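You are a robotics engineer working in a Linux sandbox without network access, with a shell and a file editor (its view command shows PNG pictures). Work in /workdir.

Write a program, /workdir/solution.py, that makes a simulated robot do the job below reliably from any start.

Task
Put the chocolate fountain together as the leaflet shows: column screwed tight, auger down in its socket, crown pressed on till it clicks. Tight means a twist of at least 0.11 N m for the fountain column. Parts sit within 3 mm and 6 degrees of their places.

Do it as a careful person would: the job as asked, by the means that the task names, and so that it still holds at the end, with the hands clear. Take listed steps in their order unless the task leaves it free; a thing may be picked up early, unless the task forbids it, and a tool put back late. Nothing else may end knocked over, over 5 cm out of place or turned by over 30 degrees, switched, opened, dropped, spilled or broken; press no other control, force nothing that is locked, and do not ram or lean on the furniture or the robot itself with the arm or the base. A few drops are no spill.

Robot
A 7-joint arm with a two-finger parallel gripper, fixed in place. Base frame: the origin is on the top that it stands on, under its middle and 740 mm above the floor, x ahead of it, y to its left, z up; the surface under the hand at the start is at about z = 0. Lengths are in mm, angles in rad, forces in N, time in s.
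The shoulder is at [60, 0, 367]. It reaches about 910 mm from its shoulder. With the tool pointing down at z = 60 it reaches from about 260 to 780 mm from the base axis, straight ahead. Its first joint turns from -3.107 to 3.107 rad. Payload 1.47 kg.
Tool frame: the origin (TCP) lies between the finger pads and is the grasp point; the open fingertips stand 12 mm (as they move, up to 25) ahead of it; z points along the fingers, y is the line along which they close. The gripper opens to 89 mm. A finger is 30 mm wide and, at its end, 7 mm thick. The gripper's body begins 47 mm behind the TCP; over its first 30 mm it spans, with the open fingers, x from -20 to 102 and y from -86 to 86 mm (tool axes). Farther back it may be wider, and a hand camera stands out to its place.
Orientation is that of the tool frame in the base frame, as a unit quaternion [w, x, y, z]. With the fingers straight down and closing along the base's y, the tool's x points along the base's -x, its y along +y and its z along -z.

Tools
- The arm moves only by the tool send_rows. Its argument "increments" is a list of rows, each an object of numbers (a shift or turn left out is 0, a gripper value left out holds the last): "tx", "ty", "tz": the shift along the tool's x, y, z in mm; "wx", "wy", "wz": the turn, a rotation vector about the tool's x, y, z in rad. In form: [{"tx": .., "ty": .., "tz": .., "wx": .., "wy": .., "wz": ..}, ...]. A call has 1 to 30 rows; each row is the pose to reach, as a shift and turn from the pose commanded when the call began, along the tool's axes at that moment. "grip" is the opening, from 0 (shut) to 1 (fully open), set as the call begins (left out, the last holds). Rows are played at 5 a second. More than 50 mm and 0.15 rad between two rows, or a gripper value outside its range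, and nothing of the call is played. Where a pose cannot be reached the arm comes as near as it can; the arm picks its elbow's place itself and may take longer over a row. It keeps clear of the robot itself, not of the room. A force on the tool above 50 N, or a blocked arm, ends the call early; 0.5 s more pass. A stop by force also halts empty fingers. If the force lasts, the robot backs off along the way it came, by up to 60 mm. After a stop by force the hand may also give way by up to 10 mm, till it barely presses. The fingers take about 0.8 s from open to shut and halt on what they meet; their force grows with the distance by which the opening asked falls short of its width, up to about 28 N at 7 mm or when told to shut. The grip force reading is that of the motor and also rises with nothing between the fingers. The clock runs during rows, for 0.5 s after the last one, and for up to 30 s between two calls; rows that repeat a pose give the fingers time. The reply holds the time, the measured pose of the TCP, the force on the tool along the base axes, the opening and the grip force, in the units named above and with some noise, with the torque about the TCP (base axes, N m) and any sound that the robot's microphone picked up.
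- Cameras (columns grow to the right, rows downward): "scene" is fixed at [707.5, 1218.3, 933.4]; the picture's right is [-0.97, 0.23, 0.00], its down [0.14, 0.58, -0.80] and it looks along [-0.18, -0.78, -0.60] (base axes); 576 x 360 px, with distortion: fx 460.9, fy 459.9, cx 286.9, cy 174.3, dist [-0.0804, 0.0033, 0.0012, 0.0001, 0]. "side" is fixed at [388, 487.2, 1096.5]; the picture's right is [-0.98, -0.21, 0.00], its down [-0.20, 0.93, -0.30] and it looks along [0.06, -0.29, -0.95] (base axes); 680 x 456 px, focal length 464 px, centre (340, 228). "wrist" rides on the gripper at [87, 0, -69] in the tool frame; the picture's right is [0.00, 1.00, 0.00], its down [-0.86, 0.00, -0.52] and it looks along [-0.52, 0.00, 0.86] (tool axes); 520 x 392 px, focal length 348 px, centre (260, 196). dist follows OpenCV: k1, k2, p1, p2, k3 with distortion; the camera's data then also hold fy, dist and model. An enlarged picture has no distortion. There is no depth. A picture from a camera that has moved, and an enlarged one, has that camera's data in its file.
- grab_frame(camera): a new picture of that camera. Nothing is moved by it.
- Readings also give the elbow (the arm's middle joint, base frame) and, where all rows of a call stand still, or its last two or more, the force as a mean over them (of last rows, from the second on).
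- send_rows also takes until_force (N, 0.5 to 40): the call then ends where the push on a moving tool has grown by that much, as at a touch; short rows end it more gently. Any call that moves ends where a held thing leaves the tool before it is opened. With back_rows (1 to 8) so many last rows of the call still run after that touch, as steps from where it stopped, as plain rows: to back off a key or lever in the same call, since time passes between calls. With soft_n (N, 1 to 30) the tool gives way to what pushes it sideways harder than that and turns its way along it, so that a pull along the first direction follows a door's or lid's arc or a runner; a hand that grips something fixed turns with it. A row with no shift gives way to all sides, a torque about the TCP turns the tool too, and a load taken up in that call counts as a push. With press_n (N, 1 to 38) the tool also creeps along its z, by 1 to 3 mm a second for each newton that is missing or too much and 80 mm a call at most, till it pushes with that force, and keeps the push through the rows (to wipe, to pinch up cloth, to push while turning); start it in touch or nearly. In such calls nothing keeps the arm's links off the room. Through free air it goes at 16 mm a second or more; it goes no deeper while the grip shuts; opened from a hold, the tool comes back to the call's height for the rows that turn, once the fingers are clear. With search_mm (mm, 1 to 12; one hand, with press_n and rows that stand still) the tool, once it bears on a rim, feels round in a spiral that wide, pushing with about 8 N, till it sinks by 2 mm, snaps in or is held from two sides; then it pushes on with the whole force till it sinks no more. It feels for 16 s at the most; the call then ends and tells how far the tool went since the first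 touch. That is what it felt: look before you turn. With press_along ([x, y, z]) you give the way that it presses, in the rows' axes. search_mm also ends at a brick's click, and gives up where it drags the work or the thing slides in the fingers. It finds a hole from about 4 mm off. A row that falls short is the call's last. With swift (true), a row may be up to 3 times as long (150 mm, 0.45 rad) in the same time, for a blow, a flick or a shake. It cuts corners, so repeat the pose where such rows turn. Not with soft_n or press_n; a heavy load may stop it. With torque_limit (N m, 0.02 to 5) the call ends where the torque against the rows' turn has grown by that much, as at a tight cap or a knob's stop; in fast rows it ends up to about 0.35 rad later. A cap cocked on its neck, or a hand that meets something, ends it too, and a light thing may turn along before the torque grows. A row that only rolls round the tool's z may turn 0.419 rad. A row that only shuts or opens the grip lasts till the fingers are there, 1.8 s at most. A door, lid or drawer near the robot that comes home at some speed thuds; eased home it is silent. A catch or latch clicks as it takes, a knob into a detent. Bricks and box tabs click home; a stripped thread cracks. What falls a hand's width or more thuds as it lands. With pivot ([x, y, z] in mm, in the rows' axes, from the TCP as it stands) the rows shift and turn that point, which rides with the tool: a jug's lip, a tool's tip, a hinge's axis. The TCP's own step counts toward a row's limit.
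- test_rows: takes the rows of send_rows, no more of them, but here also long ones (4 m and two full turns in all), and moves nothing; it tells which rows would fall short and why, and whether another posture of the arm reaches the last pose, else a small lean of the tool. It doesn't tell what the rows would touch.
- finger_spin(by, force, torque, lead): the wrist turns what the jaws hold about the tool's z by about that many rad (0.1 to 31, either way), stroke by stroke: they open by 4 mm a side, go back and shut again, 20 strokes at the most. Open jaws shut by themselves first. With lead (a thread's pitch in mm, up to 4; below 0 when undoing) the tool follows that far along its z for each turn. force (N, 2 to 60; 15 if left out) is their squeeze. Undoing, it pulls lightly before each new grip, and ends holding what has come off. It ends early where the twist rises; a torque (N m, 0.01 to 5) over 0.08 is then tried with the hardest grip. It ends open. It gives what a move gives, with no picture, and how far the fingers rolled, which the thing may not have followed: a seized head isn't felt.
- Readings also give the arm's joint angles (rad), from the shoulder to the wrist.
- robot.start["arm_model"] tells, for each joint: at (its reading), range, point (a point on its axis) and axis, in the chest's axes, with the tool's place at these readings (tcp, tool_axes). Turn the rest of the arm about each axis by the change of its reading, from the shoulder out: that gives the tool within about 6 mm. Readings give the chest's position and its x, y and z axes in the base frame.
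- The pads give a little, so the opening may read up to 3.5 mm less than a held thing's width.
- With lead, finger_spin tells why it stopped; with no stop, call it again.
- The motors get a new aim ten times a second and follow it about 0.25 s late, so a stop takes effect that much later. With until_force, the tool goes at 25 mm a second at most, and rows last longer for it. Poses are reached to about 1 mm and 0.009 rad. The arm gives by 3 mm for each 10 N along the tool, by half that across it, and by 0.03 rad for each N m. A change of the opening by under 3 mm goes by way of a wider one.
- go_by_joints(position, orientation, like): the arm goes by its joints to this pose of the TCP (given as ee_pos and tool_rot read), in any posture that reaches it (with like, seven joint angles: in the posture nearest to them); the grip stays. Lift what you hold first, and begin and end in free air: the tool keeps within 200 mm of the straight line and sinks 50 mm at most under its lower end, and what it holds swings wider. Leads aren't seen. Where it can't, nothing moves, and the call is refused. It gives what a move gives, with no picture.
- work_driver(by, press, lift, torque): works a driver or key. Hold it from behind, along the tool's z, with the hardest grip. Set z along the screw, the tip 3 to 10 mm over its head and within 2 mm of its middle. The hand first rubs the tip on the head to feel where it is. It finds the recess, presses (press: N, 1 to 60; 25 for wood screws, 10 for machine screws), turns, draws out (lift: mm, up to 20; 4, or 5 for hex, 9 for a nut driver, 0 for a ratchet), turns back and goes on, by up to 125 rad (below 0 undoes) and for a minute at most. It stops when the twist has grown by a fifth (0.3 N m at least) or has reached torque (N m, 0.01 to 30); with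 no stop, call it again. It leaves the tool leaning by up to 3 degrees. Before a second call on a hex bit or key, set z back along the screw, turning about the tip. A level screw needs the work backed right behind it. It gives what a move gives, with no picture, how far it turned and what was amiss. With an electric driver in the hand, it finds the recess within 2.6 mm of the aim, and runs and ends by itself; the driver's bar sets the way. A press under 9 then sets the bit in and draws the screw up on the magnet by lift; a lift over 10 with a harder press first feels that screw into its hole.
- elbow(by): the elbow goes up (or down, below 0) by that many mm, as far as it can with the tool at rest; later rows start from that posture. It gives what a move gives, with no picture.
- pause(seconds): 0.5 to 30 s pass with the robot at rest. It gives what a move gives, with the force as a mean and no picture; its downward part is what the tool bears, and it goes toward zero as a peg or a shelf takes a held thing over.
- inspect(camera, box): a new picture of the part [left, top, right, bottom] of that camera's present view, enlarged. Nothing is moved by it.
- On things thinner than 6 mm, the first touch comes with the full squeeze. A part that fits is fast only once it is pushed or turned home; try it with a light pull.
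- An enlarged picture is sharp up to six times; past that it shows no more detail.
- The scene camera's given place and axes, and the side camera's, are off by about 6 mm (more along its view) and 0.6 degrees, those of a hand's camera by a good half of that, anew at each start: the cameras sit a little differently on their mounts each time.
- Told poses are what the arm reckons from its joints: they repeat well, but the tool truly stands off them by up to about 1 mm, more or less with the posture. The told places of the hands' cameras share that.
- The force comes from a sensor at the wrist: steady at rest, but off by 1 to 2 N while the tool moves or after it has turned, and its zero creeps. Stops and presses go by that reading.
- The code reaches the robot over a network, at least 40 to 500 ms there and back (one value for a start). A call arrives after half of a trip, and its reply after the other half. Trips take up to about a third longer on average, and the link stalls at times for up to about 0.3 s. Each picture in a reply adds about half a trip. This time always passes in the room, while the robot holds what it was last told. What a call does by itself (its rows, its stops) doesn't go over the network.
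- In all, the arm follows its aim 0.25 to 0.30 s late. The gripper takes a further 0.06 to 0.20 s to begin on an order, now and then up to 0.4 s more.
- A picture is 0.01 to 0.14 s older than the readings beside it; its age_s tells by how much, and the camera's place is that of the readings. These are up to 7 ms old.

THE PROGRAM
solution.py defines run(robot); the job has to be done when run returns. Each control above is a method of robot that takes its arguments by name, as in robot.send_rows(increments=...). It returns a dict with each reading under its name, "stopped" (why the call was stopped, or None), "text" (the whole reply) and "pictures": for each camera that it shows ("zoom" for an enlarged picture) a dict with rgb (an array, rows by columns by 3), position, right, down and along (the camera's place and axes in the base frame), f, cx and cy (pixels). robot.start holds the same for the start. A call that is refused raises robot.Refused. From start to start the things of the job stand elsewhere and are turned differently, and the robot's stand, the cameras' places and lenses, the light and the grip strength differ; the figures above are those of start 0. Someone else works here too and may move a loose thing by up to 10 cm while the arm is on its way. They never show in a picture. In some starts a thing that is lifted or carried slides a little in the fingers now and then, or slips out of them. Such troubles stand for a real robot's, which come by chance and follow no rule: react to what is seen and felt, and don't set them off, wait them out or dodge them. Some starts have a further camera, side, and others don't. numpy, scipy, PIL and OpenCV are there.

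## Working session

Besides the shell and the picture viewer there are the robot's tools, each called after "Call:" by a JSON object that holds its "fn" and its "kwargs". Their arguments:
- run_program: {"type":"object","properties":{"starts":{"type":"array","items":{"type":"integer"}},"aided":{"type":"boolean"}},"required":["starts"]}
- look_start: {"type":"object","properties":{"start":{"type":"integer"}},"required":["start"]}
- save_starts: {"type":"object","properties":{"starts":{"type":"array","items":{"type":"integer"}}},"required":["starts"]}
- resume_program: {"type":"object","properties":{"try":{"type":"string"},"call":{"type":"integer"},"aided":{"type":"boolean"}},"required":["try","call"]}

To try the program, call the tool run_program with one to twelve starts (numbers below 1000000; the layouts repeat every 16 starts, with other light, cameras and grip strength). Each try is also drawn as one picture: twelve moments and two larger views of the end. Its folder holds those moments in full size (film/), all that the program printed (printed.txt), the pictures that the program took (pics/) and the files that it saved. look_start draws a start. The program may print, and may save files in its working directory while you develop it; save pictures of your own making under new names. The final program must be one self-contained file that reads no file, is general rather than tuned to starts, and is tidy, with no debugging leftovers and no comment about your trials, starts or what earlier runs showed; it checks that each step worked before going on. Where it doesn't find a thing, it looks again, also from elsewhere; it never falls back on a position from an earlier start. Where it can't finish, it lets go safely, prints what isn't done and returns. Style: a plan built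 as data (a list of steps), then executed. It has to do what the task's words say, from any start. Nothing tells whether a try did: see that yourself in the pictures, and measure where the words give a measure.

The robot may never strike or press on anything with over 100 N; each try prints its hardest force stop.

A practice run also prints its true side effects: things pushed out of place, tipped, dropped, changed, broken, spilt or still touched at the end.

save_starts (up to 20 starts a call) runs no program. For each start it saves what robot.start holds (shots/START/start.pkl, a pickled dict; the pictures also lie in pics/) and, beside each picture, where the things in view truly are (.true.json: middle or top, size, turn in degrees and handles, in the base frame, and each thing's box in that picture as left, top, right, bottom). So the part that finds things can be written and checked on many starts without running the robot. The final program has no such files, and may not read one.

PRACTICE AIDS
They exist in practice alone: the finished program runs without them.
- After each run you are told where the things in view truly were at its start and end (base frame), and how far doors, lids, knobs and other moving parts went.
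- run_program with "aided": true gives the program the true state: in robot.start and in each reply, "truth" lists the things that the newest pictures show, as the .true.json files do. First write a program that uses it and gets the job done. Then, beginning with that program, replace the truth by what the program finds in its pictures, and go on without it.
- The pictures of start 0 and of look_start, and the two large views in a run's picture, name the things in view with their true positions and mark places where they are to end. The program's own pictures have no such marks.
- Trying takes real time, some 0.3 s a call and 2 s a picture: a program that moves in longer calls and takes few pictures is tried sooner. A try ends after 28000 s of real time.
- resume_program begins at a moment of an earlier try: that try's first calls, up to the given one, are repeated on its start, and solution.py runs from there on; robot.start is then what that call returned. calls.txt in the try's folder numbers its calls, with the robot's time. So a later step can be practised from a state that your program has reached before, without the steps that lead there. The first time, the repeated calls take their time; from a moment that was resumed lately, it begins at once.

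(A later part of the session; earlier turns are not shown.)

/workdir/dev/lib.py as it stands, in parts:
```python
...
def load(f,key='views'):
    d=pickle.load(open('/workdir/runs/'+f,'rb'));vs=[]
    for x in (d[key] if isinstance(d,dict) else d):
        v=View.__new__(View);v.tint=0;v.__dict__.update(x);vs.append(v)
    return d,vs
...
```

Call:
{"fn": "run_program", "kwargs": {"starts": [60035,60036,60037,60038,60039,60040,60041,60042,60043,60044,60045,60046]}}

```text
start 60035: the program ran to its end; ended at 852 s after 494 calls; force stops 0; side effects: none; picture: runs/050_start60035/film.png
truly, at the start (base frame, mm): fountain base middle [450.0, -230.0, 58.0], turned 180.0 degrees; fountain auger middle [615.0, -330.0, 110.0], turned 180.0 degrees; large fountain tier middle [765.0, -296.0, 28.0], turned 43.0 degrees; medium fountain tier middle [67.0, -314.0, 22.0], turned -54.0 degrees; small fountain tier middle [244.0, -338.0, 24.0], turned 126.0 degrees; auger guide middle [367.0, -51.0, 16.0], turned -150.0 degrees; fountain column middle [379.0, -538.0, 22.0], turned 174.0 degrees; fountain crown middle [624.0, -137.0, 25.0], turned -160.0 degrees; red work board middle [450.0, -255.0, 20.0], turned 180.0 degrees
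truly, at the end (base frame, mm): fountain base middle [450.0, -230.0, 58.0], turned 180.0 degrees; fountain auger middle [450.0, -230.0, 170.0], turned 177.0 degrees; large fountain tier middle [450.0, -230.0, 136.0], turned -62.0 degrees; medium fountain tier middle [449.0, -230.0, 170.0], turned -10.0 degrees; small fountain tier middle [450.0, -230.0, 203.0], turned -174.0 degrees; auger guide middle [450.0, -231.0, 268.0], turned 179.0 degrees; fountain column middle [450.0, -230.0, 159.0], turned -166.0 degrees; fountain crown middle [450.0, -230.0, 244.0], turned 139.0 degrees
The fountain is put together.

start 60036: the program ran to its end; ended at 806 s after 496 calls; force stops 0; side effects: none; picture: runs/050_start60036/film.png
truly, at the start (base frame, mm): fountain base middle [400.0, -230.0, 58.0], turned 180.0 degrees; fountain auger middle [565.0, -330.0, 110.0], turned 180.0 degrees; large fountain tier middle [704.0, -184.0, 28.0], turned -146.0 degrees; medium fountain tier middle [202.0, -339.0, 26.0], turned 95.0 degrees; small fountain tier middle [59.0, -349.0, 24.0], turned 112.0 degrees; auger guide middle [169.0, -239.0, 26.0], turned -96.0 degrees; fountain column middle [454.0, -374.0, 93.0], turned 159.0 degrees; fountain crown middle [239.0, -145.0, 25.0], turned -118.0 degrees; red work board middle [400.0, -255.0, 20.0], turned 180.0 degrees
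truly, at the end (base frame, mm): fountain base middle [400.0, -230.0, 58.0], turned 180.0 degrees; fountain auger middle [400.0, -230.0, 170.0], turned -178.0 degrees; large fountain tier middle [399.0, -230.0, 136.0], turned 95.0 degrees; medium fountain tier middle [400.0, -231.0, 170.0], turned 95.0 degrees; small fountain tier middle [400.0, -231.0, 203.0], turned 142.0 degrees; auger guide middle [400.0, -230.0, 268.0], turned -59.0 degrees; fountain column middle [400.0, -230.0, 159.0], turned -167.0 degrees; fountain crown middle [400.0, -230.0, 244.0], turned -74.0 degrees
The fountain is put together.

start 60037: the program ran to its end; ended at 1377 s after 770 calls; force stops 0; side effects: none; picture: runs/050_start60037/film.png
truly, at the start (base frame, mm): fountain base middle [350.0, 280.0, 58.0], turned 0.0 degrees; fountain auger middle [185.0, 380.0, 110.0], turned 0.0 degrees; large fountain tier middle [78.0, 378.0, 28.0], turned 157.0 degrees; medium fountain tier middle [641.0, 471.0, 22.0], turned -71.0 degrees; small fountain tier middle [672.0, 297.0, 24.0], turned -98.0 degrees; auger guide middle [394.0, 494.0, 16.0], turned -136.0 degrees; fountain column middle [529.0, 438.0, 93.0], turned 105.0 degrees; fountain crown middle [314.0, 128.0, 15.0], turned 2.0 degrees; red work board middle [350.0, 305.0, 20.0], turned 0.0 degrees
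truly, at the end (base frame, mm): fountain base middle [350.0, 280.0, 58.0], turned 0.0 degrees; fountain auger middle [350.0, 280.0, 170.0], turned 58.0 degrees; large fountain tier middle [351.0, 279.0, 136.0], turned -117.0 degrees; medium fountain tier middle [351.0, 280.0, 170.0], turned 85.0 degrees; small fountain tier middle [351.0, 279.0, 203.0], turned -71.0 degrees; auger guide middle [351.0, 280.0, 268.0], turned -122.0 degrees; fountain column middle [350.0, 280.0, 159.0], turned 180.0 degrees; fountain crown middle [350.0, 280.0, 244.0], turned 59.0 degrees
Trying to lower the auger into its socket: the auger slipped out of the fingers.
Trying to lower the auger into its socket: there is no free way for the arm.
Trying to lower the auger into its socket: there is no free way for the arm.
Trying to lower the auger into its socket: there is no free way for the arm.
Trying to lower the auger into its socket: the auger has to be put down and gripped anew.
Trying to lower the auger into its socket: the auger is -0.0 mm above and 0.2 mm beside its seat, 16 degrees askew.
Trying to put on the large tier: the large tier slipped out of the fingers.
The fountain is put together.

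start 60038: the program ran to its end; ended at 879 s after 531 calls; force stops 0; side effects: none; picture: runs/050_start60038/film.png
truly, at the start (base frame, mm): fountain base middle [456.0, 163.0, 58.0], turned 135.0 degrees; fountain auger middle [692.0, 236.0, 110.0], turned -133.0 degrees; large fountain tier middle [666.0, 477.0, 26.0], turned -93.0 degrees; medium fountain tier middle [532.0, -86.0, 21.0], turned -82.0 degrees; small fountain tier middle [617.0, 50.0, 23.0], turned -20.0 degrees; auger guide middle [341.0, 28.0, 26.0], turned 150.0 degrees; fountain column middle [181.0, 207.0, 22.0], turned -132.0 degrees; fountain crown middle [511.0, 405.0, 15.0], turned 100.0 degrees
truly, at the end (base frame, mm): fountain base middle [455.0, 163.0, 58.0], turned 134.0 degrees; fountain auger middle [455.0, 162.0, 170.0], turned -167.0 degrees; large fountain tier middle [455.0, 162.0, 136.0], turned 71.0 degrees; medium fountain tier middle [455.0, 163.0, 170.0], turned -129.0 degrees; small fountain tier middle [456.0, 163.0, 203.0], turned 55.0 degrees; auger guide middle [455.0, 163.0, 268.0], turned -166.0 degrees; fountain column middle [455.0, 163.0, 159.0], turned -36.0 degrees; fountain crown middle [455.0, 163.0, 244.0], turned 128.0 degrees
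Trying to set the column on the base: the column has to be put down and gripped anew.
The fountain is put together.

start 60039: the program ran to its end; ended at 1391 s after 692 calls; force stops 0; side effects: none; picture: runs/050_start60039/film.png
truly, at the start (base frame, mm): fountain base middle [395.0, -284.0, 58.0], turned -180.0 degrees; fountain auger middle [560.0, -383.0, 110.0], turned -180.0 degrees; large fountain tier middle [726.0, -331.0, 28.0], turned -147.0 degrees; medium fountain tier middle [105.0, -458.0, 24.0], turned 19.0 degrees; small fountain tier middle [306.0, -59.0, 14.0], turned 66.0 degrees; auger guide middle [57.0, -298.0, 26.0], turned 13.0 degrees; fountain column middle [458.0, -597.0, 23.0], turned 175.0 degrees; fountain crown middle [484.0, -142.0, 15.0], turned 14.0 degrees; red work board middle [395.0, -309.0, 20.0], turned -180.0 degrees
truly, at the end (base frame, mm): fountain base middle [395.0, -284.0, 58.0], turned -180.0 degrees; fountain auger middle [395.0, -284.0, 170.0], turned 122.0 degrees; large fountain tier middle [395.0, -284.0, 136.0], turned 47.0 degrees; medium fountain tier middle [394.0, -284.0, 170.0], turned 141.0 degrees; small fountain tier middle [395.0, -284.0, 203.0], turned 34.0 degrees; auger guide middle [394.0, -284.0, 268.0], turned 60.0 degrees; fountain column middle [395.0, -284.0, 159.0], turned 146.0 degrees; fountain crown middle [395.0, -284.0, 244.0], turned -74.0 degrees
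Trying to lower the auger into its socket: the auger slipped out of the fingers.
Trying to lower the auger into its socket: the auger has to be put down and gripped anew.
Trying to lower the auger into its socket: the auger is 0.1 mm above and 0.0 mm beside its seat, 9 degrees askew.
Trying to set the crown on the column: the crown slipped out of the fingers.
The fountain is put together.

start 60040: the program ran to its end; ended at 799 s after 481 calls; force stops 0; side effects: none; picture: runs/050_start60040/film.png
truly, at the start (base frame, mm): fountain base middle [497.0, -203.0, 58.0], turned -86.0 degrees; fountain auger middle [665.0, -330.0, 110.0], turned 180.0 degrees; large fountain tier middle [860.0, -167.0, 25.0], turned -23.0 degrees; medium fountain tier middle [161.0, -328.0, 26.0], turned 151.0 degrees; small fountain tier middle [302.0, -90.0, 20.0], turned -99.0 degrees; auger guide middle [327.0, -237.0, 26.0], turned 39.0 degrees; fountain column middle [478.0, -378.0, 93.0], turned -120.0 degrees; fountain crown middle [651.0, -228.0, 25.0], turned 126.0 degrees; red work board middle [500.0, -255.0, 20.0], turned 180.0 degrees
truly, at the end (base frame, mm): fountain base middle [497.0, -203.0, 58.0], turned -86.0 degrees; fountain auger middle [497.0, -204.0, 170.0], turned 152.0 degrees; large fountain tier middle [497.0, -204.0, 136.0], turned -141.0 degrees; medium fountain tier middle [497.0, -204.0, 170.0], turned -146.0 degrees; small fountain tier middle [497.0, -204.0, 203.0], turned -127.0 degrees; auger guide middle [498.0, -204.0, 268.0], turned 91.0 degrees; fountain column middle [497.0, -203.0, 159.0], turned -105.0 degrees; fountain crown middle [497.0, -203.0, 244.0], turned 158.0 degrees
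The fountain is put together.

start 60041: the program ran to its end; ended at 844 s after 494 calls; force stops 0; side effects: none; picture: runs/050_start60041/film.png
truly, at the start (base frame, mm): fountain base middle [450.0, -180.0, 58.0], turned 180.0 degrees; fountain auger middle [615.0, -280.0, 110.0], turned 180.0 degrees; large fountain tier middle [732.0, -270.0, 28.0], turned 160.0 degrees; medium fountain tier middle [68.0, -262.0, 22.0], turned 25.0 degrees; small fountain tier middle [281.0, -66.0, 24.0], turned -126.0 degrees; auger guide middle [279.0, -237.0, 26.0], turned -60.0 degrees; fountain column middle [289.0, -326.0, 93.0], turned 98.0 degrees; fountain crown middle [599.0, -26.0, 15.0], turned 34.0 degrees; red work board middle [450.0, -205.0, 20.0], turned 180.0 degrees
truly, at the end (base frame, mm): fountain base middle [450.0, -180.0, 58.0], turned 180.0 degrees; fountain auger middle [450.0, -181.0, 170.0], turned -177.0 degrees; large fountain tier middle [450.0, -180.0, 136.0], turned 118.0 degrees; medium fountain tier middle [450.0, -180.0, 170.0], turned 71.0 degrees; small fountain tier middle [450.0, -180.0, 203.0], turned -170.0 degrees; auger guide middle [449.0, -181.0, 268.0], turned -60.0 degrees; fountain column middle [450.0, -180.0, 159.0], turned 145.0 degrees; fountain crown middle [450.0, -180.0, 244.0], turned 50.0 degrees
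Trying to put on the large tier: the large tier is no longer where it was seen.
The fountain is put together.

start 60042: the program ran to its end; ended at 890 s after 504 calls; force stops 0; side effects: none; picture: runs/050_start60042/film.png
truly, at the start (base frame, mm): fountain base middle [552.0, 156.0, 58.0], turned -135.0 degrees; fountain auger middle [739.0, 202.0, 110.0], turned -135.0 degrees; large fountain tier middle [738.0, 407.0, 28.0], turned 168.0 degrees; medium fountain tier middle [684.0, 8.0, 22.0], turned 89.0 degrees; small fountain tier middle [400.0, 67.0, 24.0], turned -135.0 degrees; auger guide middle [479.0, -97.0, 26.0], turned -148.0 degrees; fountain column middle [322.0, -146.0, 83.0], turned 117.0 degrees; fountain crown middle [416.0, 236.0, 15.0], turned 58.0 degrees
truly, at the end (base frame, mm): fountain base middle [551.0, 156.0, 58.0], turned -135.0 degrees; fountain auger middle [552.0, 156.0, 170.0], turned 165.0 degrees; large fountain tier middle [552.0, 156.0, 136.0], turned 48.0 degrees; medium fountain tier middle [552.0, 156.0, 170.0], turned -105.0 degrees; small fountain tier middle [552.0, 156.0, 203.0], turned 165.0 degrees; auger guide middle [553.0, 156.0, 268.0], turned -136.0 degrees; fountain column middle [551.0, 156.0, 159.0], turned 132.0 degrees; fountain crown middle [551.0, 156.0, 244.0], turned -1.0 degrees
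Trying to put on the small tier: the small tier is no longer where it was seen.
The fountain is put together.

start 60043: the program ran to its end; ended at 855 s after 480 calls; force stops 0; side effects: none; picture: runs/050_start60043/film.png
truly, at the start (base frame, mm): fountain base middle [438.0, -282.0, 58.0], turned 179.0 degrees; fountain auger middle [602.0, -385.0, 110.0], turned 179.0 degrees; large fountain tier middle [725.0, -329.0, 28.0], turned 99.0 degrees; medium fountain tier middle [118.0, -451.0, 22.0], turned -180.0 degrees; small fountain tier middle [276.0, -130.0, 19.0], turned 81.0 degrees; auger guide middle [154.0, -227.0, 26.0], turned 179.0 degrees; fountain column middle [259.0, -320.0, 93.0], turned 85.0 degrees; fountain crown middle [670.0, -191.0, 25.0], turned 152.0 degrees; red work board middle [438.0, -307.0, 20.0], turned 179.0 degrees
truly, at the end (base frame, mm): fountain base middle [438.0, -282.0, 58.0], turned 179.0 degrees; fountain auger middle [439.0, -282.0, 170.0], turned 179.0 degrees; large fountain tier middle [439.0, -282.0, 136.0], turned 23.0 degrees; medium fountain tier middle [438.0, -282.0, 170.0], turned -46.0 degrees; small fountain tier middle [439.0, -282.0, 203.0], turned 64.0 degrees; auger guide middle [439.0, -283.0, 268.0], turned 178.0 degrees; fountain column middle [438.0, -282.0, 159.0], turned 83.0 degrees; fountain crown middle [438.0, -282.0, 244.0], turned -178.0 degrees
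The fountain is put together.

start 60044: the program ran to its end; ended at 1353 s after 709 calls; force stops 0; side effects: none; picture: runs/050_start60044/film.png
truly, at the start (base frame, mm): fountain base middle [361.0, -186.0, 55.0], turned -174.0 degrees; fountain auger middle [565.0, -380.0, 110.0], turned 180.0 degrees; large fountain tier middle [717.0, -287.0, 28.0], turned -159.0 degrees; medium fountain tier middle [75.0, -379.0, 26.0], turned -144.0 degrees; small fountain tier middle [192.0, -240.0, 24.0], turned 167.0 degrees; auger guide middle [174.0, -83.0, 16.0], turned 50.0 degrees; fountain column middle [508.0, -231.0, 93.0], turned -1.0 degrees; fountain crown middle [477.0, -422.0, 25.0], turned 147.0 degrees
truly, at the end (base frame, mm): fountain base middle [363.0, -182.0, 55.0], turned 180.0 degrees; fountain auger middle [363.0, -171.0, 166.0], turned -2.0 degrees; large fountain tier middle [363.0, -175.0, 132.0], turned 79.0 degrees; medium fountain tier middle [363.0, -171.0, 166.0], turned -84.0 degrees; small fountain tier middle [363.0, -168.0, 199.0], turned -149.0 degrees; auger guide middle [361.0, -162.0, 263.0], turned -1.0 degrees; fountain column middle [363.0, -173.0, 155.0], turned 38.0 degrees; fountain crown middle [363.0, -165.0, 240.0], turned -109.0 degrees
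Trying to lower the auger into its socket: the auger slipped out of the fingers.
Trying to lower the auger into its socket: the auger has to be put down and gripped anew.
Trying to lower the auger into its socket: the auger is -0.1 mm above and 1.1 mm beside its seat, 8 degrees askew.
Trying to set the crown on the column: the crown slipped out of the fingers.
The fountain is put together.

start 60045: the program ran to its end; ended at 807 s after 518 calls; force stops 0; side effects: none; picture: runs/050_start60045/film.png
truly, at the start (base frame, mm): fountain base middle [443.0, -82.0, 54.0], turned 6.0 degrees; fountain auger middle [652.0, -287.0, 110.0], turned -180.0 degrees; large fountain tier middle [777.0, -79.0, 28.0], turned 116.0 degrees; medium fountain tier middle [223.0, -344.0, 26.0], turned -74.0 degrees; small fountain tier middle [271.0, -143.0, 24.0], turned 80.0 degrees; auger guide middle [272.0, 30.0, 16.0], turned 137.0 degrees; fountain column middle [337.0, -255.0, 93.0], turned 82.0 degrees; fountain crown middle [431.0, -322.0, 25.0], turned 4.0 degrees; red work board middle [487.0, -213.0, 20.0], turned -180.0 degrees
truly, at the end (base frame, mm): fountain base middle [444.0, -81.0, 54.0], turned 5.0 degrees; fountain auger middle [443.0, -68.0, 165.0], turned -176.0 degrees; large fountain tier middle [444.0, -74.0, 131.0], turned 1.0 degrees; medium fountain tier middle [444.0, -69.0, 165.0], turned -100.0 degrees; small fountain tier middle [444.0, -65.0, 198.0], turned 84.0 degrees; auger guide middle [443.0, -57.0, 262.0], turned 63.0 degrees; fountain column middle [444.0, -70.0, 154.0], turned 156.0 degrees; fountain crown middle [444.0, -61.0, 239.0], turned 54.0 degrees
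Trying to set the crown on the column: the crown is no longer where it was seen.
The fountain is put together.

start 60046: the program ran to its end; ended at 772 s after 489 calls; force stops 0; side effects: none; picture: runs/050_start60046/film.png
truly, at the start (base frame, mm): fountain base middle [500.0, -230.0, 58.0], turned 180.0 degrees; fountain auger middle [665.0, -330.0, 110.0], turned 180.0 degrees; large fountain tier middle [801.0, -233.0, 28.0], turned 79.0 degrees; medium fountain tier middle [194.0, -310.0, 26.0], turned 166.0 degrees; small fountain tier middle [330.0, -185.0, 24.0], turned 180.0 degrees; auger guide middle [215.0, -180.0, 26.0], turned 180.0 degrees; fountain column middle [342.0, -274.0, 93.0], turned 123.0 degrees; fountain crown middle [649.0, -98.0, 20.0], turned 173.0 degrees
truly, at the end (base frame, mm): fountain base middle [500.0, -230.0, 58.0], turned 180.0 degrees; fountain auger middle [500.0, -230.0, 170.0], turned -178.0 degrees; large fountain tier middle [499.0, -230.0, 136.0], turned -11.0 degrees; medium fountain tier middle [499.0, -230.0, 170.0], turned -165.0 degrees; small fountain tier middle [501.0, -230.0, 203.0], turned 150.0 degrees; auger guide middle [499.0, -230.0, 268.0], turned -119.0 degrees; fountain column middle [500.0, -230.0, 159.0], turned 123.0 degrees; fountain crown middle [500.0, -230.0, 244.0], turned 126.0 degrees
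The fountain is put together.
```

```bash
cd /workdir && cmp solution.py dev/solution_050.py && echo same && python3 -m py_compile solution.py && wc -l solution.py && ls runs | tail -14
```

```text
same
1959 solution.py
049_start60013
049_start60015
050_start60035
050_start60036
050_start60037
050_start60038
050_start60039
050_start60040
050_start60041
050_start60042
050_start60043
050_start60044
050_start60045
050_start60046
```

View /workdir/runs/050_start60044/film.png

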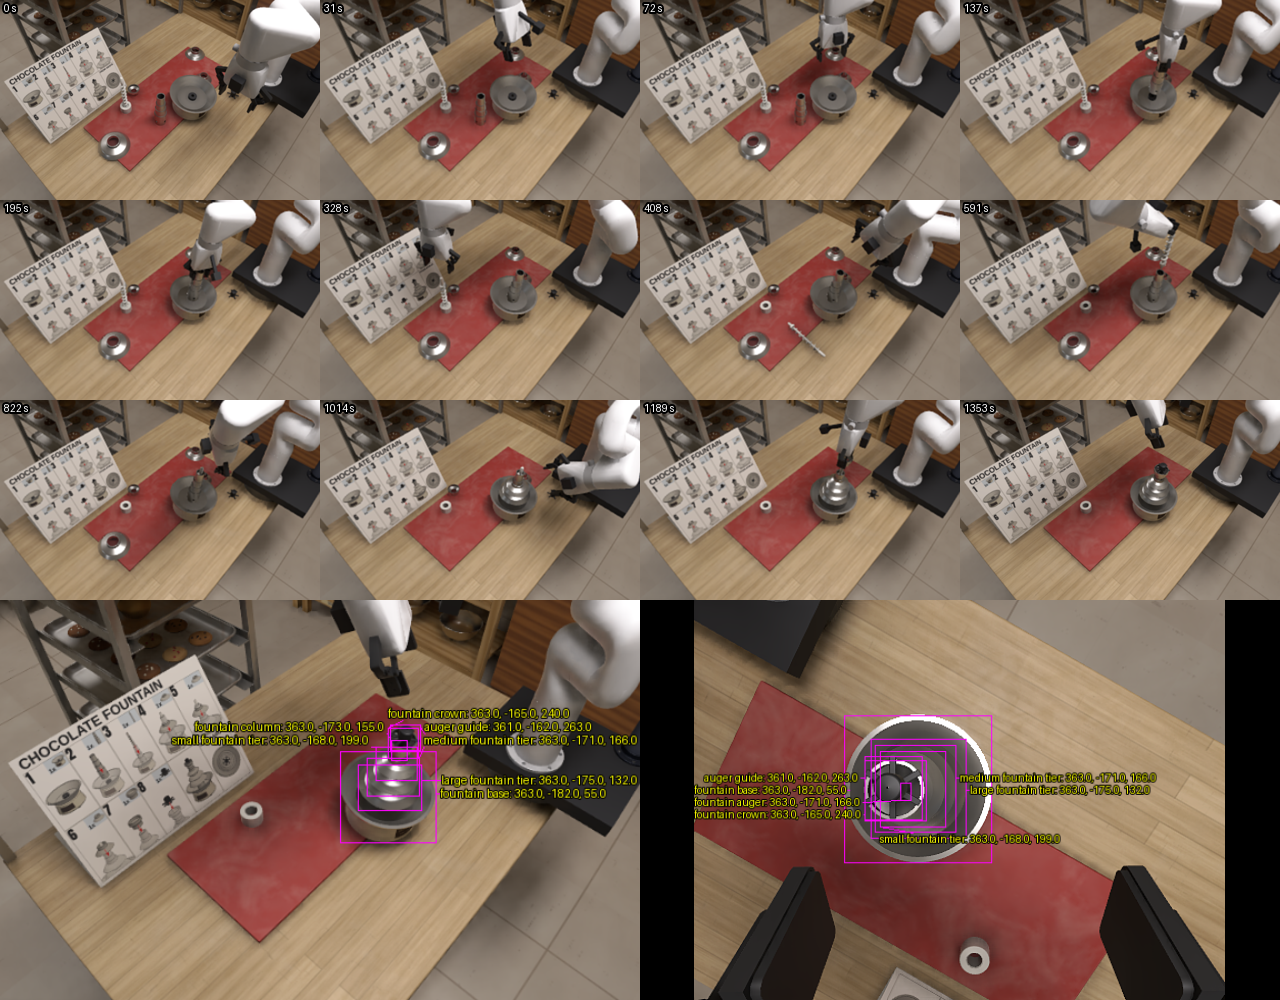

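```bash
cd /workdir && ls runs/050_start60044 runs/050_start60044/film | head -60; echo; cat runs/050_start60044/printed.txt | head -60; echo; ls dev shots | head -120; grep -n -i "tilt\|lean" solution.py | head -60
```

```text
runs/050_start60044:
calls.txt
film
film.png
pics
printed.txt
solution.py

runs/050_start60044/film:
00_0s.png
01_31s.png
02_72s.png
03_137s.png
04_195s.png
05_328s.png
06_408s.png
07_591s.png
08_822s.png
09_1014s.png
10_1189s.png
11_1353s.png

Trying to lower the auger into its socket: the auger slipped out of the fingers.
Trying to lower the auger into its socket: the auger has to be put down and gripped anew.
Trying to lower the auger into its socket: the auger is -0.1 mm above and 1.1 mm beside its seat, 8 degrees askew.
Trying to set the crown on the column: the crown slipped out of the fingers.
The fountain is put together.

dev:
build.sh
e.py
e1.py
ed.py
edge.py
fake.py
lib.py
mc.py
mc2.py
meas.py
meas2.py
mini.py
mkres.py
rbuild.sh
rect.py
rings.py
sn.py
solution_047.py
solution_048.py
solution_050.py
sp.py
src_043
src_045
src_048
t1.py
t10.py
t11.py
t12.py
t13.py
t14.py
t15.py
t16.py
t17.py
t18.py
t19.py
t2.py
t20.py
t21.py
t22.py
t23.py
t24.py
t25.py
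t26.py
t27.py
t28.py
t3.py
t30.py
t31.py
t32.py
t33.py
t34.py
t35.py
t36.py
t37.py
t4.py
t5.py
t6.py
t7.py
t8.py
t9.py
t9b.py
x_a.py
x_b.py
x_c.py
x_common.py
x_exp.py
x_exp2.py
x_exp3.py
x_exp4.py
x_log.py
x_res.py
x_survey.py

shots:
0
1
10
11
12
13
14
15
2
24
3
4
40
5
50008
6
7
8
9
228:    up = unit(np.array([0, LEAFLET_LEAN, LEAFLET_HEIGHT]))
238:LEAFLET_HALF_WIDTH, LEAFLET_PROP, LEAFLET_LEAN, LEAFLET_DEPTH, LEAFLET_HEIGHT = 210, 140, 150, 195, 265
275:# above it it comes to rest by its own weight; by how many degrees it may stand askew, at what tilts it lies
276:# when fallen, and from what tilts it rights itself; and its grips.
277:Part = namedtuple('Part', 'seat entry proud tilts fallen rights grips')
290:    A row: the tool's lean from the part's axis (degrees), how far beside the axis and at what height
294:    for lean, beside, height, width, cost in rows:
295:        for side in (1, -1) if lean else (1,):
296:            corner = pose((-side * beside, 0, height), (np.pi - side * np.radians(lean)) * Y)
653:def likely_tilts(name, T):
655:    tilts = PARTS[name].tilts
656:    return tilts + tuple(180 - tilt for tilt in tilts if lying_rod(SHAPES[name], T))
659:def attitudes(shape, T, tilts, fineness=1.0):
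663:    return [turned(T @ pose(turn=spin * Z), tilt * T[:3, :3] @ heading(way), shape.middle(T))
664:            for tilt in np.radians(tilts) for way in around(int(2 * np.pi * np.sin(tilt) / step) + 1)
668:def polished(view, shape, sight, tilts, others):
671:    better = best_of(match(view, shape, attitudes(shape, shifted(sight.pose, nearer * to_eye), tilts), 25, others,
673:    return polished(view, shape, better, tilts, others) if better.score > sight.score + 0.015 else sight
707:def search(views, name, tilts, spots, room):
708:    """Where around the spots the part may rest at one of the tilts, the likeliest places first."""
710:    rough = SHAPES['lying auger'] if name == 'auger' and min(tilts) else shape
711:    turns = attitudes(rough, pose(), tilts, 0.7 if rough is shape else 1.5)
734:            T = match(fine[index], shape, attitudes(shape, T, likely_tilts(name, T)), apart, keep=2, slack=slack).pose
742:    """The part's likeliest poses round that spot of the base's bowl, where it may lie at any tilt."""
849:        sheet = p @ unit(np.array([0, -LEAFLET_HEIGHT, LEAFLET_LEAN]))
1110:                tilts, end_tilts = (np.arccos(np.clip((T @ self.in_hand)[:, 2, 2], -1, 1)) for T in (tcp, poses))
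1111:                good &= tilts < end_tilts.max() + 0.6
1325:    def spot(self, name, T, tilts, span, resting_tilts=()):
1328:        It may be tipped from T by one of the tilts, or rest on the bench there at one of the resting tilts.
1333:                   for guess in attitudes(shape, pose(middle - shape.height / 2 * Z), resting_tilts)]
1335:                           for guesses in (attitudes(shape, T, tilts), at_rest) if guesses)
1337:            score, T = polished(view, shape, Sight(score, T), [tilt for tilt in tilts if tilt % 180 == 0], others)
1357:        resting_tilts = (0, *PARTS[name].fallen) if small and shape.middle(T)[2] < 70 else ()
1360:            sight = self.spot(name, T, likely_tilts(name, T), 20, resting_tilts)
1386:        for tilts in filter(None, (PARTS[name].tilts[:2], PARTS[name].fallen)):
1387:            sights = zip(search(views, name, tilts, spots, self.room), WORTH_A_LOOK)
1529:def leaning(name, tool, tilt):
1530:    """The pose of the part at rest at the origin, tilted by so many degrees as to raise the tool that holds it."""
1532:    T = pose(turn=np.radians(tilt) * unit(np.cross(tool[:3, 2], -Z) + 1e-3 * tool[:3, 1]))
1536:def least_tilt(name, grip):
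1537:    """The least tilt at which the part can be let go on the bench with that grip."""
1539:    for tilt in PARTS[name].rights + PARTS[name].fallen:
1540:        if np.all(carry(leaning(name, grip.tool, tilt) @ grip.tool, balls[:, :3])[:, 2] > balls[:, 3] + 2):
1541:            return tilt
1589:                onward = least_cost(self.seat_routes(name, grip), 10 + least_tilt(name, grip) / 20)
1778:        for tilt in PARTS[name].rights + PARTS[name].fallen:
1779:            T = leaning(name, inv(self.arm.in_hand), tilt)
1781:            yield places, np.repeat(costs, 12), tilt in PARTS[name].fallen
```

Call:
{"fn": "look_start", "kwargs": {"start": 60044}}

```text
time_s: 0.0
ee_pos: [463.1, 22.7, 336.0]
tool_rot: [0.001, 0.001, 1.0, 0.001]
wrist_force: [0.0, 0.0, 0.0]
moment: [0.0, 0.0, 0.0]
finger_gap: 88.7
finger_force: 0.0
joint angles: [1.583, 1.066, -1.995, 2.169, 0.927, 1.595, 2.436]
elbow: [105.0, 246.0, 528.2]
chest position: [0.1, -0.0, 367.0]
chest axes: [[1.0, -0.0004, 0.0], [0.0004, 1.0, 0.0], [0.0, 0.0, 1.0]]
pictures: runs/051_start60044/pics/000_scene.png, runs/051_start60044/pics/000_wrist.png, runs/051_start60044/pics/000_side.png
```

View /workdir/runs/051_start60044/pics/000_scene.png

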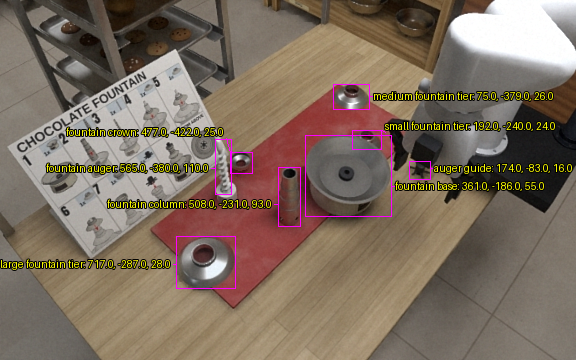

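Call:
{"fn": "save_starts", "kwargs": {"starts": [60044]}}

```text
shots/60044: start.pkl, pics/000_scene.true.json, pics/000_wrist.true.json, pics/000_side.true.json
```

```bash
cd /workdir && sed -n 1,330p solution.py
```

```text
"""Puts the chocolate fountain together in the leaflet's order.

The parts are found by matching the edges of their shapes to the hand camera's pictures.
The job is the list PLAN at the end of the file. Lengths are in mm, angles in rad unless
named as degrees, and a pose is a 4 x 4 matrix in the robot's base frame.
"""
from collections import namedtuple
from contextlib import suppress
from functools import cache
from itertools import permutations, product

import cv2
import numpy as np
from numpy.lib.stride_tricks import sliding_window_view
from numpy.linalg import inv, norm
from scipy.ndimage import grey_closing
from scipy.optimize import least_squares
from scipy.spatial.transform import Rotation

X, Y, Z = np.eye(3)


class Trouble(Exception):
    """A step did not go as meant."""


class BadHold(Trouble):
    """The held part had better be put down."""


class NoWay(Trouble):
    """The arm cannot get there."""


class Lost(Trouble):
    """A search of the whole bench did not find the part."""


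# ---------------------------------------------------------------- geometry

def unit(v):
    return v / (norm(v, axis=-1, keepdims=True) + 1e-12)


def pose(shift=(0, 0, 0), turn=(0, 0, 0)):
    T = np.eye(4)
    T[:3, :3] = cv2.Rodrigues(np.array(turn, float))[0]
    T[:3, 3] = shift
    return T


def frame(origin, z, x=None):
    """The pose at origin with that z axis, and its x axis as near to x as may be."""
    z = unit(np.asarray(z, float))
    if x is None:
        x = X if abs(z[0]) < 0.9 else Y
    y = unit(np.cross(z, x))
    T = np.eye(4)
    T[:3] = np.c_[np.cross(y, z), y, z, origin]
    return T


def carry(T, points):
    return np.asarray(points, float) @ T[:3, :3].T + T[:3, 3]


def local(T, points):
    return (np.asarray(points, float) - T[:3, 3]) @ T[:3, :3]


def on_axis(T, height):
    return T[:3, 3] + height * T[:3, 2]


def shifted(T, shift):
    return pose(shift) @ T


def turned(T, turn, about):
    return pose(about, turn) @ pose(-np.asarray(about)) @ T


def turn_of(T):
    return Rotation.from_matrix(T[..., :3, :3]).as_rotvec()


def heading(angle):
    return np.array([np.cos(angle), np.sin(angle), 0.0])


def bearing_of(v):
    return np.arctan2(v[1], v[0])


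def degrees_between(a, b):
    return float(np.degrees(np.arccos(np.clip(unit(a) @ unit(b), -1, 1))))


def corners(xs, ys, zs):
    return np.array(list(product(xs, ys, zs)), float)


def around(count):
    return np.arange(count) * 2 * np.pi / count


# ---------------------------------------------------------------- the parts' shapes

class Shape:
    """One or more bodies of revolution about z.

    profiles: corners (radius, height, weight) of each section, counterclockwise. The weight tells
    how clearly the corner shows as a ring; a side between two corners of no weight has no outline.
    fins: outlines, counterclockwise, of flat pieces that stand out from the body.
    envelope: a section that holds the fins too.
    """

    def __init__(self, *profiles, fins=(), fin_thickness=0.0, spin_period=0.0, envelope=None):
        self.profiles = [np.array(profile, float) for profile in profiles]
        first, second = (np.concatenate([np.roll(p, -ahead, axis=0) for p in self.profiles]) for ahead in (0, 1))
        self.rings, self.outlined = first[first[:, 2] > 0], first[:, 2] + second[:, 2] > 0
        self.start, self.end = first[:, :2], second[:, :2]
        self.normal = unit((self.end - self.start)[:, ::-1] * [1, -1])
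        self.fins, self.fin_thickness = np.array(fins, float).reshape(-1, 2, 3), fin_thickness
        self.spin_period = spin_period
        sections = [p[:, :2] for p in self.profiles] if envelope is None else [np.array(envelope, float)]
        outer = np.concatenate(sections)
        hull = cv2.convexHull(np.float32(np.r_[outer, outer * [-1, 1]]))[:, 0]
        self.hull = np.array(sorted(hull[hull[:, 0] >= 0].tolist(), key=lambda corner: corner[1]))
        self.radius, self.height = outer.max(axis=0)
        self.reach = np.hypot(self.radius, self.height / 2)
        air = np.ones((int(self.height) + 241, int(self.radius) + 121), np.uint8)
        for section in sections:
            cv2.fillPoly(air, [np.round(section + [0, 120]).astype(np.int32)], 0)
        self.field = cv2.distanceTransform(air, cv2.DIST_L2, cv2.DIST_MASK_PRECISE)

    def middle(self, T):
        return on_axis(T, self.height / 2)

    def distance(self, T, points):
        """How far the points are from the body at pose T, up to about 120 mm."""
        p = local(T, points)
        rows = np.clip(p[..., 2] + 120.5, 0, self.field.shape[0] - 1).astype(int)
        columns = np.minimum(np.hypot(p[..., 0], p[..., 1]) + 0.5, self.field.shape[1] - 1).astype(int)
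        return self.field[rows, columns]

    def hides(self, points, eye):
        """Which points the body hides from the eye, all in the body's own frame."""
        d = unit(eye - points)
        nr, nh = self.normal.T
        a, b, e = ((m[:, :2] * n[:, :2]).sum(1)[:, None] for m, n in ((d, d), (points, d), (points, points)))
        u = (self.normal * self.start).sum(1) - nh * points[:, 2:]
        v = nh * d[:, 2:]
        disc = nr ** 2 * (b * b - a * e) + 2 * b * u * v + a * u * u + e * v * v
        root = np.abs(nr) * np.sqrt(np.maximum(disc, 0))
        low, high = np.minimum(self.start, self.end) - 0.01, np.maximum(self.start, self.end) + 0.01
        far = norm(eye - points, axis=1)[:, None]
        hidden = np.zeros(len(points), bool)
        for sign in (1, -1):
            t = (sign * root - nr ** 2 * b - u * v) / (nr ** 2 * a - v * v + 1e-12)
            r, h = np.sqrt(np.abs(a * t * t + 2 * b * t + e)), points[:, 2:] + t * d[:, 2:]
            hidden |= ((disc >= 0) & (t > 0.4) & (t < far) & (r > low[:, 0]) & (r < high[:, 0])
                       & (h > low[:, 1]) & (h < high[:, 1])).any(1)
        return hidden

    def edges(self, eye, step):
        """Points, tangents and weights of the edges that the eye sees, in the body's frame."""
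        points, tangents, weights = [], [], []
        for r, h, weight in self.rings:
            angle = around(max(8, int(2 * np.pi * r / step)))
            c, s = np.cos(angle), np.sin(angle)
            points.append(np.stack([r * c, r * s, h + 0 * c], 1))
            tangents.append(np.stack([-s, c, 0 * c], 1))
            weights.append(weight + 0 * c)
        to_eye = eye - self.fins[:, 0]
        upper_edge = np.sign(np.cross(self.fins[:, 1] - self.fins[:, 0], to_eye)[:, 2] * to_eye[:, 2])
        lines = list(self.fins + upper_edge[:, None, None] * self.fin_thickness / 2 * Z)
        away, bearing = np.hypot(eye[0], eye[1]) + 1e-9, np.arctan2(eye[1], eye[0])
        for r0, h0, r1, h1, nr, nh in np.c_[self.start, self.end, self.normal][self.outlined]:
            cosine = (r0 - nh * (eye[2] - h0) / nr) / away if nr > 0.1 else 2
            if abs(cosine) < 1 and h1 - h0 > 2:
                for side in (1, -1):
                    out = heading(bearing + side * np.arccos(cosine))
                    lines.append((r0 * out + h0 * Z, r1 * out + h1 * Z))
        a, b = np.reshape(lines, (-1, 2, 3)).transpose(1, 0, 2)
        lengths = norm(b - a, axis=1)
        run = np.arange(step / 2, lengths.sum(), step)
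        line = np.searchsorted(np.cumsum(lengths), run)
        tangents.append(unit(b - a)[line])
        points.append(b[line] - (np.cumsum(lengths)[line] - run)[:, None] * tangents[-1])
        weights.append(np.ones(len(run)))
        points, tangents, weights = map(np.concatenate, (points, tangents, weights))
        seen = ~self.hides(points, eye)
        return points[seen], tangents[seen], weights[seen]


def tier_shape(rim, knee, bore, height):
    neck = height - 13
    return Shape([(rim, 0, 1), (*knee, 0), (bore + 4.1, neck, 0.6), (bore + 4.1, height - 0.7, 0.3),
                  (bore + 3.3, height, 0.8), (bore, height, 1), (bore, neck - 1.4, 0.7), (bore + 1.5, neck - 3, 0),
                  (knee[0] - 1, knee[1] - 2.5, 0), (rim - 3, 0, 0.5)])


def spokes(inner, outer, half_width, height):
    outline = [(inner, -half_width, height), (outer, -half_width, height),
               (outer, half_width, height), (inner, half_width, height)]
    return [carry(pose(turn=angle * Z), line) for angle in around(6) for line in zip(outline, outline[1:])]


def flight(radius, top, pitch, turns, end_weight):
    """The rim of the auger's flight, and its upper end, which tells how the auger is turned."""
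    points = [radius * heading(2 * np.pi * t) + (top + pitch * t) * Z for t in np.linspace(-turns, 0, 163)]
    return list(zip(points, points[1:])) + end_weight * [(points[-1] + (-0.5, 0.2, 0), (6, 0.15, top + 0.5))]


def drawing(lines, radius, height):
    """The shape of a thing that is known by straight lines alone."""
    return Shape([(0, 0, 0), (1, 0, 0), (0, 1, 0)], fins=lines, spin_period=2 * np.pi,
                 envelope=[(0, 0), (radius, 0), (0, height)])


def board_shape():
    rim = [(*BOARD_HALF * side, BOARD_TOP) for side in np.array([(1, 1), (-1, 1), (-1, -1), (1, -1), (1, 1)])]
    return drawing(list(zip(rim, rim[1:])), 250, BOARD_TOP)


def leaflet_shape():
    up = unit(np.array([0, LEAFLET_LEAN, LEAFLET_HEIGHT]))
    lines = [(x * X + 7 * up, x * X + 272 * up) for x in (-201, -121, -40, 40, 121, 201)]
    lines += [(x * X, x * X + 305 * up) for x in (-LEAFLET_HALF_WIDTH, LEAFLET_HALF_WIDTH)]
    lines += [(-201 * X + s * up, 201 * X + s * up) for s in (0, 140, 272, 305)]
    return drawing(lines, 120, LEAFLET_HEIGHT)


BOARD_HALF, BOARD_TOP = np.array([350, 140]), 10.0
HOLDER_ON_BOARD = (-165, 75, BOARD_TOP)
TABLE_HALF = np.array([600, 400])
LEAFLET_HALF_WIDTH, LEAFLET_PROP, LEAFLET_LEAN, LEAFLET_DEPTH, LEAFLET_HEIGHT = 210, 140, 150, 195, 265

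SHAPES = {
    'board': board_shape(),
    'leaflet': leaflet_shape(),
    'base': Shape([(0, 3.5, 0), (78, 3.5, 0.5), (68, 56, 0), (64, 60, 0), (98, 93.5, 0.1), (98, 96, 1), (90.9, 96, 1),
                   (62, 66, 1), (17.9, 66, 1), (17.9, 76.5, 1), (16.4, 78, 1), (6.45, 78, 1), (6.45, 60, 0),
                   (0, 60, 0)]),
    'column': Shape([(25, 0, 0.7), (25, 62, 0.8), (22, 62, 0.6), (22, 94, 0.8), (19, 94, 0.6), (19, 126, 0.8),
                     (16, 126, 0.6), (16, 165, 1.5), (13.4, 165, 0.5), (12.4, 164, 1.5), (12.4, 14, 0),
                     (18.4, 14, 0), (18.4, 1, 1), (19.4, 0, 1)]),
    'auger': Shape([(0, 0, 0), (5, 0, 0.3), (5, 18, 0), (11.4, 18, 1), (11.4, 26, 1), (9, 26, 0), (9, 160, 0),
                    (4.5, 160, 0), (4.5, 167.5, 0), (6.25, 169.5, 1), (6.25, 196.5, 3), (4, 200, 2), (0, 200, 0)],
                   fins=flight(11.4, 166.5, 20, 6.75, 8), fin_thickness=-0.4, spin_period=2 * np.pi,
                   envelope=[(0, 0), (5, 0), (5, 18), (11.4, 18), (11.4, 166), (6, 169), (6, 200), (0, 200)]),
    'lying auger': Shape([(0, 0, 0), (4.5, 0, 0.1), (4.5, 200, 0.1), (0, 200, 0)],
                         fins=flight(11.4, 166.5, 20, 6.75, 0)),
    'holder': Shape([(23.5, 0, 0.7), (23.5, 28, 1), (21.5, 30, 0), (12.5, 30, 0.5), (12.5, 0, 0)]),
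    'large tier': tier_shape(64, (49, 14), 22.4, 35),
    'medium tier': tier_shape(52, (40, 11.5), 19.4, 31),
    'small tier': tier_shape(41, (31, 10), 16.4, 28),
    'crown': Shape([(20.5, 0, 0.5), (20.5, 14, 0), (27, 19, 0.5), (27, 30, 1), (24, 30, 1), (24, 20, 0.8),
                    (12.4, 15.5, 1), (12.4, 12, 0.4), (16.2, 12, 0), (16.2, 1, 0.5), (17.2, 0, 0.5)]),
    'guide': Shape([(11.1, 0, 0.3), (11.1, 7, 0), (12.3, 7, 0), (12.3, 28.4, 0.7), (10.5, 31, 0), (0.75, 31, 0.5),
                    (0.75, 26, 0), (6.6, 26, 0), (6.6, 0, 0.5)],
                   fins=spokes(12.4, 27.7, 2.8, 9), fin_thickness=2.1, spin_period=np.pi / 3,
                   envelope=[(0, 0), (11, 0), (11, 7), (28, 7), (28, 11), (12.3, 11), (12.3, 30), (0, 31)]),
}


# ---------------------------------------------------------------- how the parts are held and where they go

# A grip: the tool's pose in the part's frame, the part's width there, how far the fingers open
# for it, and how awkward it is. It may be turned about the part's axis at will.
Grip = namedtuple('Grip', 'tool width opening cost')

# A part: the height of its seat on the base; how far above the seat it enters its close fit, and how far
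# above it it comes to rest by its own weight; by how many degrees it may stand askew, at what tilts it lies
# when fallen, and from what tilts it rights itself; and its grips.
Part = namedtuple('Part', 'seat entry proud tilts fallen rights grips')

CAMERA_MOUNT = frame((86.7, 0, -69.4), (-0.517, 0, 0.856), Y)


def tip_reach(gap):
    """How far the fingertips stand ahead of the TCP at this opening."""
    return np.sqrt(55 ** 2 - (gap / 2 - 9) ** 2) - 30


def across(*rows):
    """Grips across the part, with the camera on either side.

    A row: the tool's lean from the part's axis (degrees), how far beside the axis and at what height
    of the part the pads' leading corner lies, the width, and the cost.
    """
    grips = []
    for lean, beside, height, width, cost in rows:
        for side in (1, -1) if lean else (1,):
            corner = pose((-side * beside, 0, height), (np.pi - side * np.radians(lean)) * Y)
            grips.append(Grip(corner @ pose((-15 * side, 0, -tip_reach(width))), width, width + 18, cost))
    return grips


def on_flats(grips):
    """The auger's grips, turned onto the flats of its head. Those where the camera looks along it are awkward."""
    return [Grip(pose(turn=np.pi / 12 * Z) @ tool, width, opening, cost + 4 * (abs((tool @ CAMERA_MOUNT)[0, 3]) < 70))
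            for tool, width, opening, cost in grips]


def pinches(name):
    """Grips on the thin rim of a tier."""
    (rim, _), (r, h) = SHAPES[name].start[:2]
    slope = unit(np.array([r - rim, 0, h]))
    return [Grip(frame((rim - 1.5) * X + (0.26 * rim - tip_reach(7)) * slope, slope, side * Y), 7.5, 14, 3)
            for side in (1, -1)]


PARTS = {
    'base': Part(0, 0, 0, (0, 5), (), (), []),
    'column': Part(66, 12, 5.7, (0, 4), (94,), (0,), across(
        (0, 15, 131, 32, 0), (20, 11, 130, 32, 0.4), (45, 6, 98, 38, 1), (55, 5, 66, 44, 0.9), (70, -2, 66, 44, 1),
        (85, -9, 66, 44, 1.3), (120, -13, 30, 50, 2), (140, -13, 30, 50, 2.5), (90, -6, 30, 50, 3),
        (140, -13, 15, 50, 3.5))),
    'auger': Part(60, 153, 0, (0, 3), (90,), (), on_flats(across(
        (0, 15, 173.5, 12, 0), (20, 10, 173, 12, 0.3), (40, 5, 174, 12, 1.2), (60, 6, 175, 12, 2),
        (80, -1, 175, 12, 2.5), (90, -7, 18, 23, 3), (90, -7, 75, 23, 3), (90, -7, 130, 23, 3)))),
    'large tier': Part(108.3, 33, 0, (0, 8, 17, 27, 38), (180,), (0, 35, 62), across(
        (45, 1, 23.5, 53, 0), (38, 2, 23.5, 53, 0.5), (55, 0, 23.5, 53, 0.7), (0, 15, 24, 53, 1)
    ) + pinches('large tier')),
    'medium tier': Part(144.2, 33, 0, (0, 9, 18, 28, 39), (180,), (0, 35, 62), across(
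        (30, 5, 19.5, 47, 0), (42, 2, 19.5, 47, 0.2), (55, 0, 19.5, 47, 0.9), (0, 15, 20, 47, 1)
    ) + pinches('medium tier')),
    'small tier': Part(179.2, 40, 0, (0, 11, 23, 36), (180,), (0, 35, 60), across(
```

```bash
cd /workdir && python3 - <<'E'
import json,glob
for s in ['60044']+[str(i) for i in range(16)]:
    for f in sorted(glob.glob(f'shots/{s}/pics/*scene.true.json')):
        d=json.load(open(f))
        items=d if isinstance(d,list) else d.get('things',d)
        for t in (items if isinstance(items,list) else items.values()):
            if 'fountain base' in json.dumps(t): print(s,json.dumps(t)[:300])
E
sed -n '/^PLAN/,$p' solution.py
```

```text
60044 {"name": "fountain base", "centre": [361.0, -186.0, 55.0], "size": [196.0, 191.0, 96.0], "yaw": -174.0, "tilt": 5, "foot_top_z": [-2.0, 112.0], "box": [305, 135, 391, 216]}
0 {"name": "fountain base", "centre": [445.0, 120.0, 58.0], "size": [196.0, 191.0, 96.0], "yaw": -135.0, "tilt": 0, "foot_top_z": [10.0, 106.0], "box": [252, 150, 317, 207]}
1 {"name": "fountain base", "centre": [415.0, -191.0, 58.0], "size": [196.0, 191.0, 96.0], "yaw": -88.0, "tilt": 0, "foot_top_z": [10.0, 106.0], "box": [273, 135, 357, 211]}
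2 {"name": "fountain base", "centre": [516.0, -120.0, 58.0], "size": [196.0, 191.0, 96.0], "yaw": -45.0, "tilt": 0, "foot_top_z": [10.0, 106.0], "box": [235, 130, 312, 198]}
3 {"name": "fountain base", "centre": [450.0, -230.0, 58.0], "size": [196.0, 191.0, 96.0], "yaw": 180.0, "tilt": 0, "foot_top_z": [10.0, 106.0], "box": [296, 150, 364, 213]}
4 {"name": "fountain base", "centre": [400.0, -230.0, 58.0], "size": [196.0, 191.0, 96.0], "yaw": 180.0, "tilt": 0, "foot_top_z": [10.0, 106.0], "box": [275, 132, 348, 199]}
5 {"name": "fountain base", "centre": [350.0, 280.0, 58.0], "size": [196.0, 191.0, 96.0], "yaw": 0.0, "tilt": 0, "foot_top_z": [10.0, 106.0], "box": [220, 154, 310, 237]}
6 {"name": "fountain base", "centre": [456.0, 163.0, 58.0], "size": [196.0, 191.0, 96.0], "yaw": 135.0, "tilt": 0, "foot_top_z": [10.0, 106.0], "box": [281, 122, 352, 184]}
7 {"name": "fountain base", "centre": [395.0, -284.0, 58.0], "size": [196.0, 191.0, 96.0], "yaw": -180.0, "tilt": 0, "foot_top_z": [10.0, 106.0], "box": [247, 143, 325, 214]}
8 {"name": "fountain base", "centre": [497.0, -203.0, 58.0], "size": [196.0, 191.0, 96.0], "yaw": -86.0, "tilt": 0, "foot_top_z": [10.0, 106.0], "box": [273, 125, 342, 189]}
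9 {"name": "fountain base", "centre": [450.0, -180.0, 58.0], "size": [196.0, 191.0, 96.0], "yaw": -180.0, "tilt": 0, "foot_top_z": [10.0, 106.0], "box": [272, 150, 353, 225]}
10 {"name": "fountain base", "centre": [552.0, 156.0, 58.0], "size": [196.0, 191.0, 96.0], "yaw": -135.0, "tilt": 0, "foot_top_z": [10.0, 106.0], "box": [274, 157, 335, 214]}
11 {"name": "fountain base", "centre": [438.0, -283.0, 58.0], "size": [196.0, 191.0, 96.0], "yaw": 179.0, "tilt": 0, "foot_top_z": [10.0, 106.0], "box": [262, 152, 345, 222]}
12 {"name": "fountain base", "centre": [361.0, -186.0, 55.0], "size": [196.0, 191.0, 96.0], "yaw": -174.0, "tilt": 5, "foot_top_z": [-2.0, 112.0], "box": [323, 145, 407, 226]}
13 {"name": "fountain base", "centre": [443.0, -82.0, 54.0], "size": [196.0, 191.0, 96.0], "yaw": 6.0, "tilt": 6, "foot_top_z": [-5.0, 113.0], "box": [281, 122, 352, 189]}
14 {"name": "fountain base", "centre": [500.0, -230.0, 58.0], "size": [196.0, 191.0, 96.0], "yaw": 180.0, "tilt": 0, "foot_top_z": [10.0, 106.0], "box": [271, 128, 350, 202]}
15 {"name": "fountain base", "centre": [500.0, -280.0, 58.0], "size": [196.0, 191.0, 96.0], "yaw": 180.0, "tilt": 0, "foot_top_z": [10.0, 106.0], "box": [255, 156, 346, 237]}
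PLAN = [
    Step('find the parts', Job.survey, ()),
    Step('set the column on the base', Job.place, ('column',)),
    Step('screw the column tight', Job.screw, ('column',)),
    Step('lower the auger into its socket', Job.place, ('auger',)),
    Step('put on the large tier', Job.place, ('large tier',)),
    Step('put on the medium tier', Job.place, ('medium tier',)),
    Step('put on the small tier', Job.place, ('small tier',)),
    Step('set the crown on the column', Job.place, ('crown',)),
    Step('press the crown till it clicks', Job.press, ('crown',)),
    Step('put on the auger guide', Job.place, ('guide',)),
    Step('take the hand away', Job.withdraw, ()),
]
ATTEMPTS, MOST_KNOCKS, MOST_VAIN_SEARCHES = 14, 2, 4


def carried_out(job, step):
    """Tries the step till it works. Later attempts vary the viewpoints and grips."""
    vain_searches = 0
    for attempt in range(ATTEMPTS):
        job.arm.variety = min(attempt, 2)
        try:
            step.action(job, *step.arguments)
            return True
        except (Trouble, ValueError, cv2.error) as trouble:
            print(f'Trying to {step.words}: {trouble}.')
            vain_searches = vain_searches + 1 if isinstance(trouble, Lost) else 0
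        if job.arm.knocks >= MOST_KNOCKS or vain_searches >= MOST_VAIN_SEARCHES:
            break
    return False


def run(robot):
    job = Job(robot)
    for number, step in enumerate(PLAN):
        if not carried_out(job, step):
            carried_out(job, PLAN[-1])
            print('Not done:', '; '.join(left.words for left in PLAN[number:-1]) or step.words)
            return
    print('The fountain is put together.')
```

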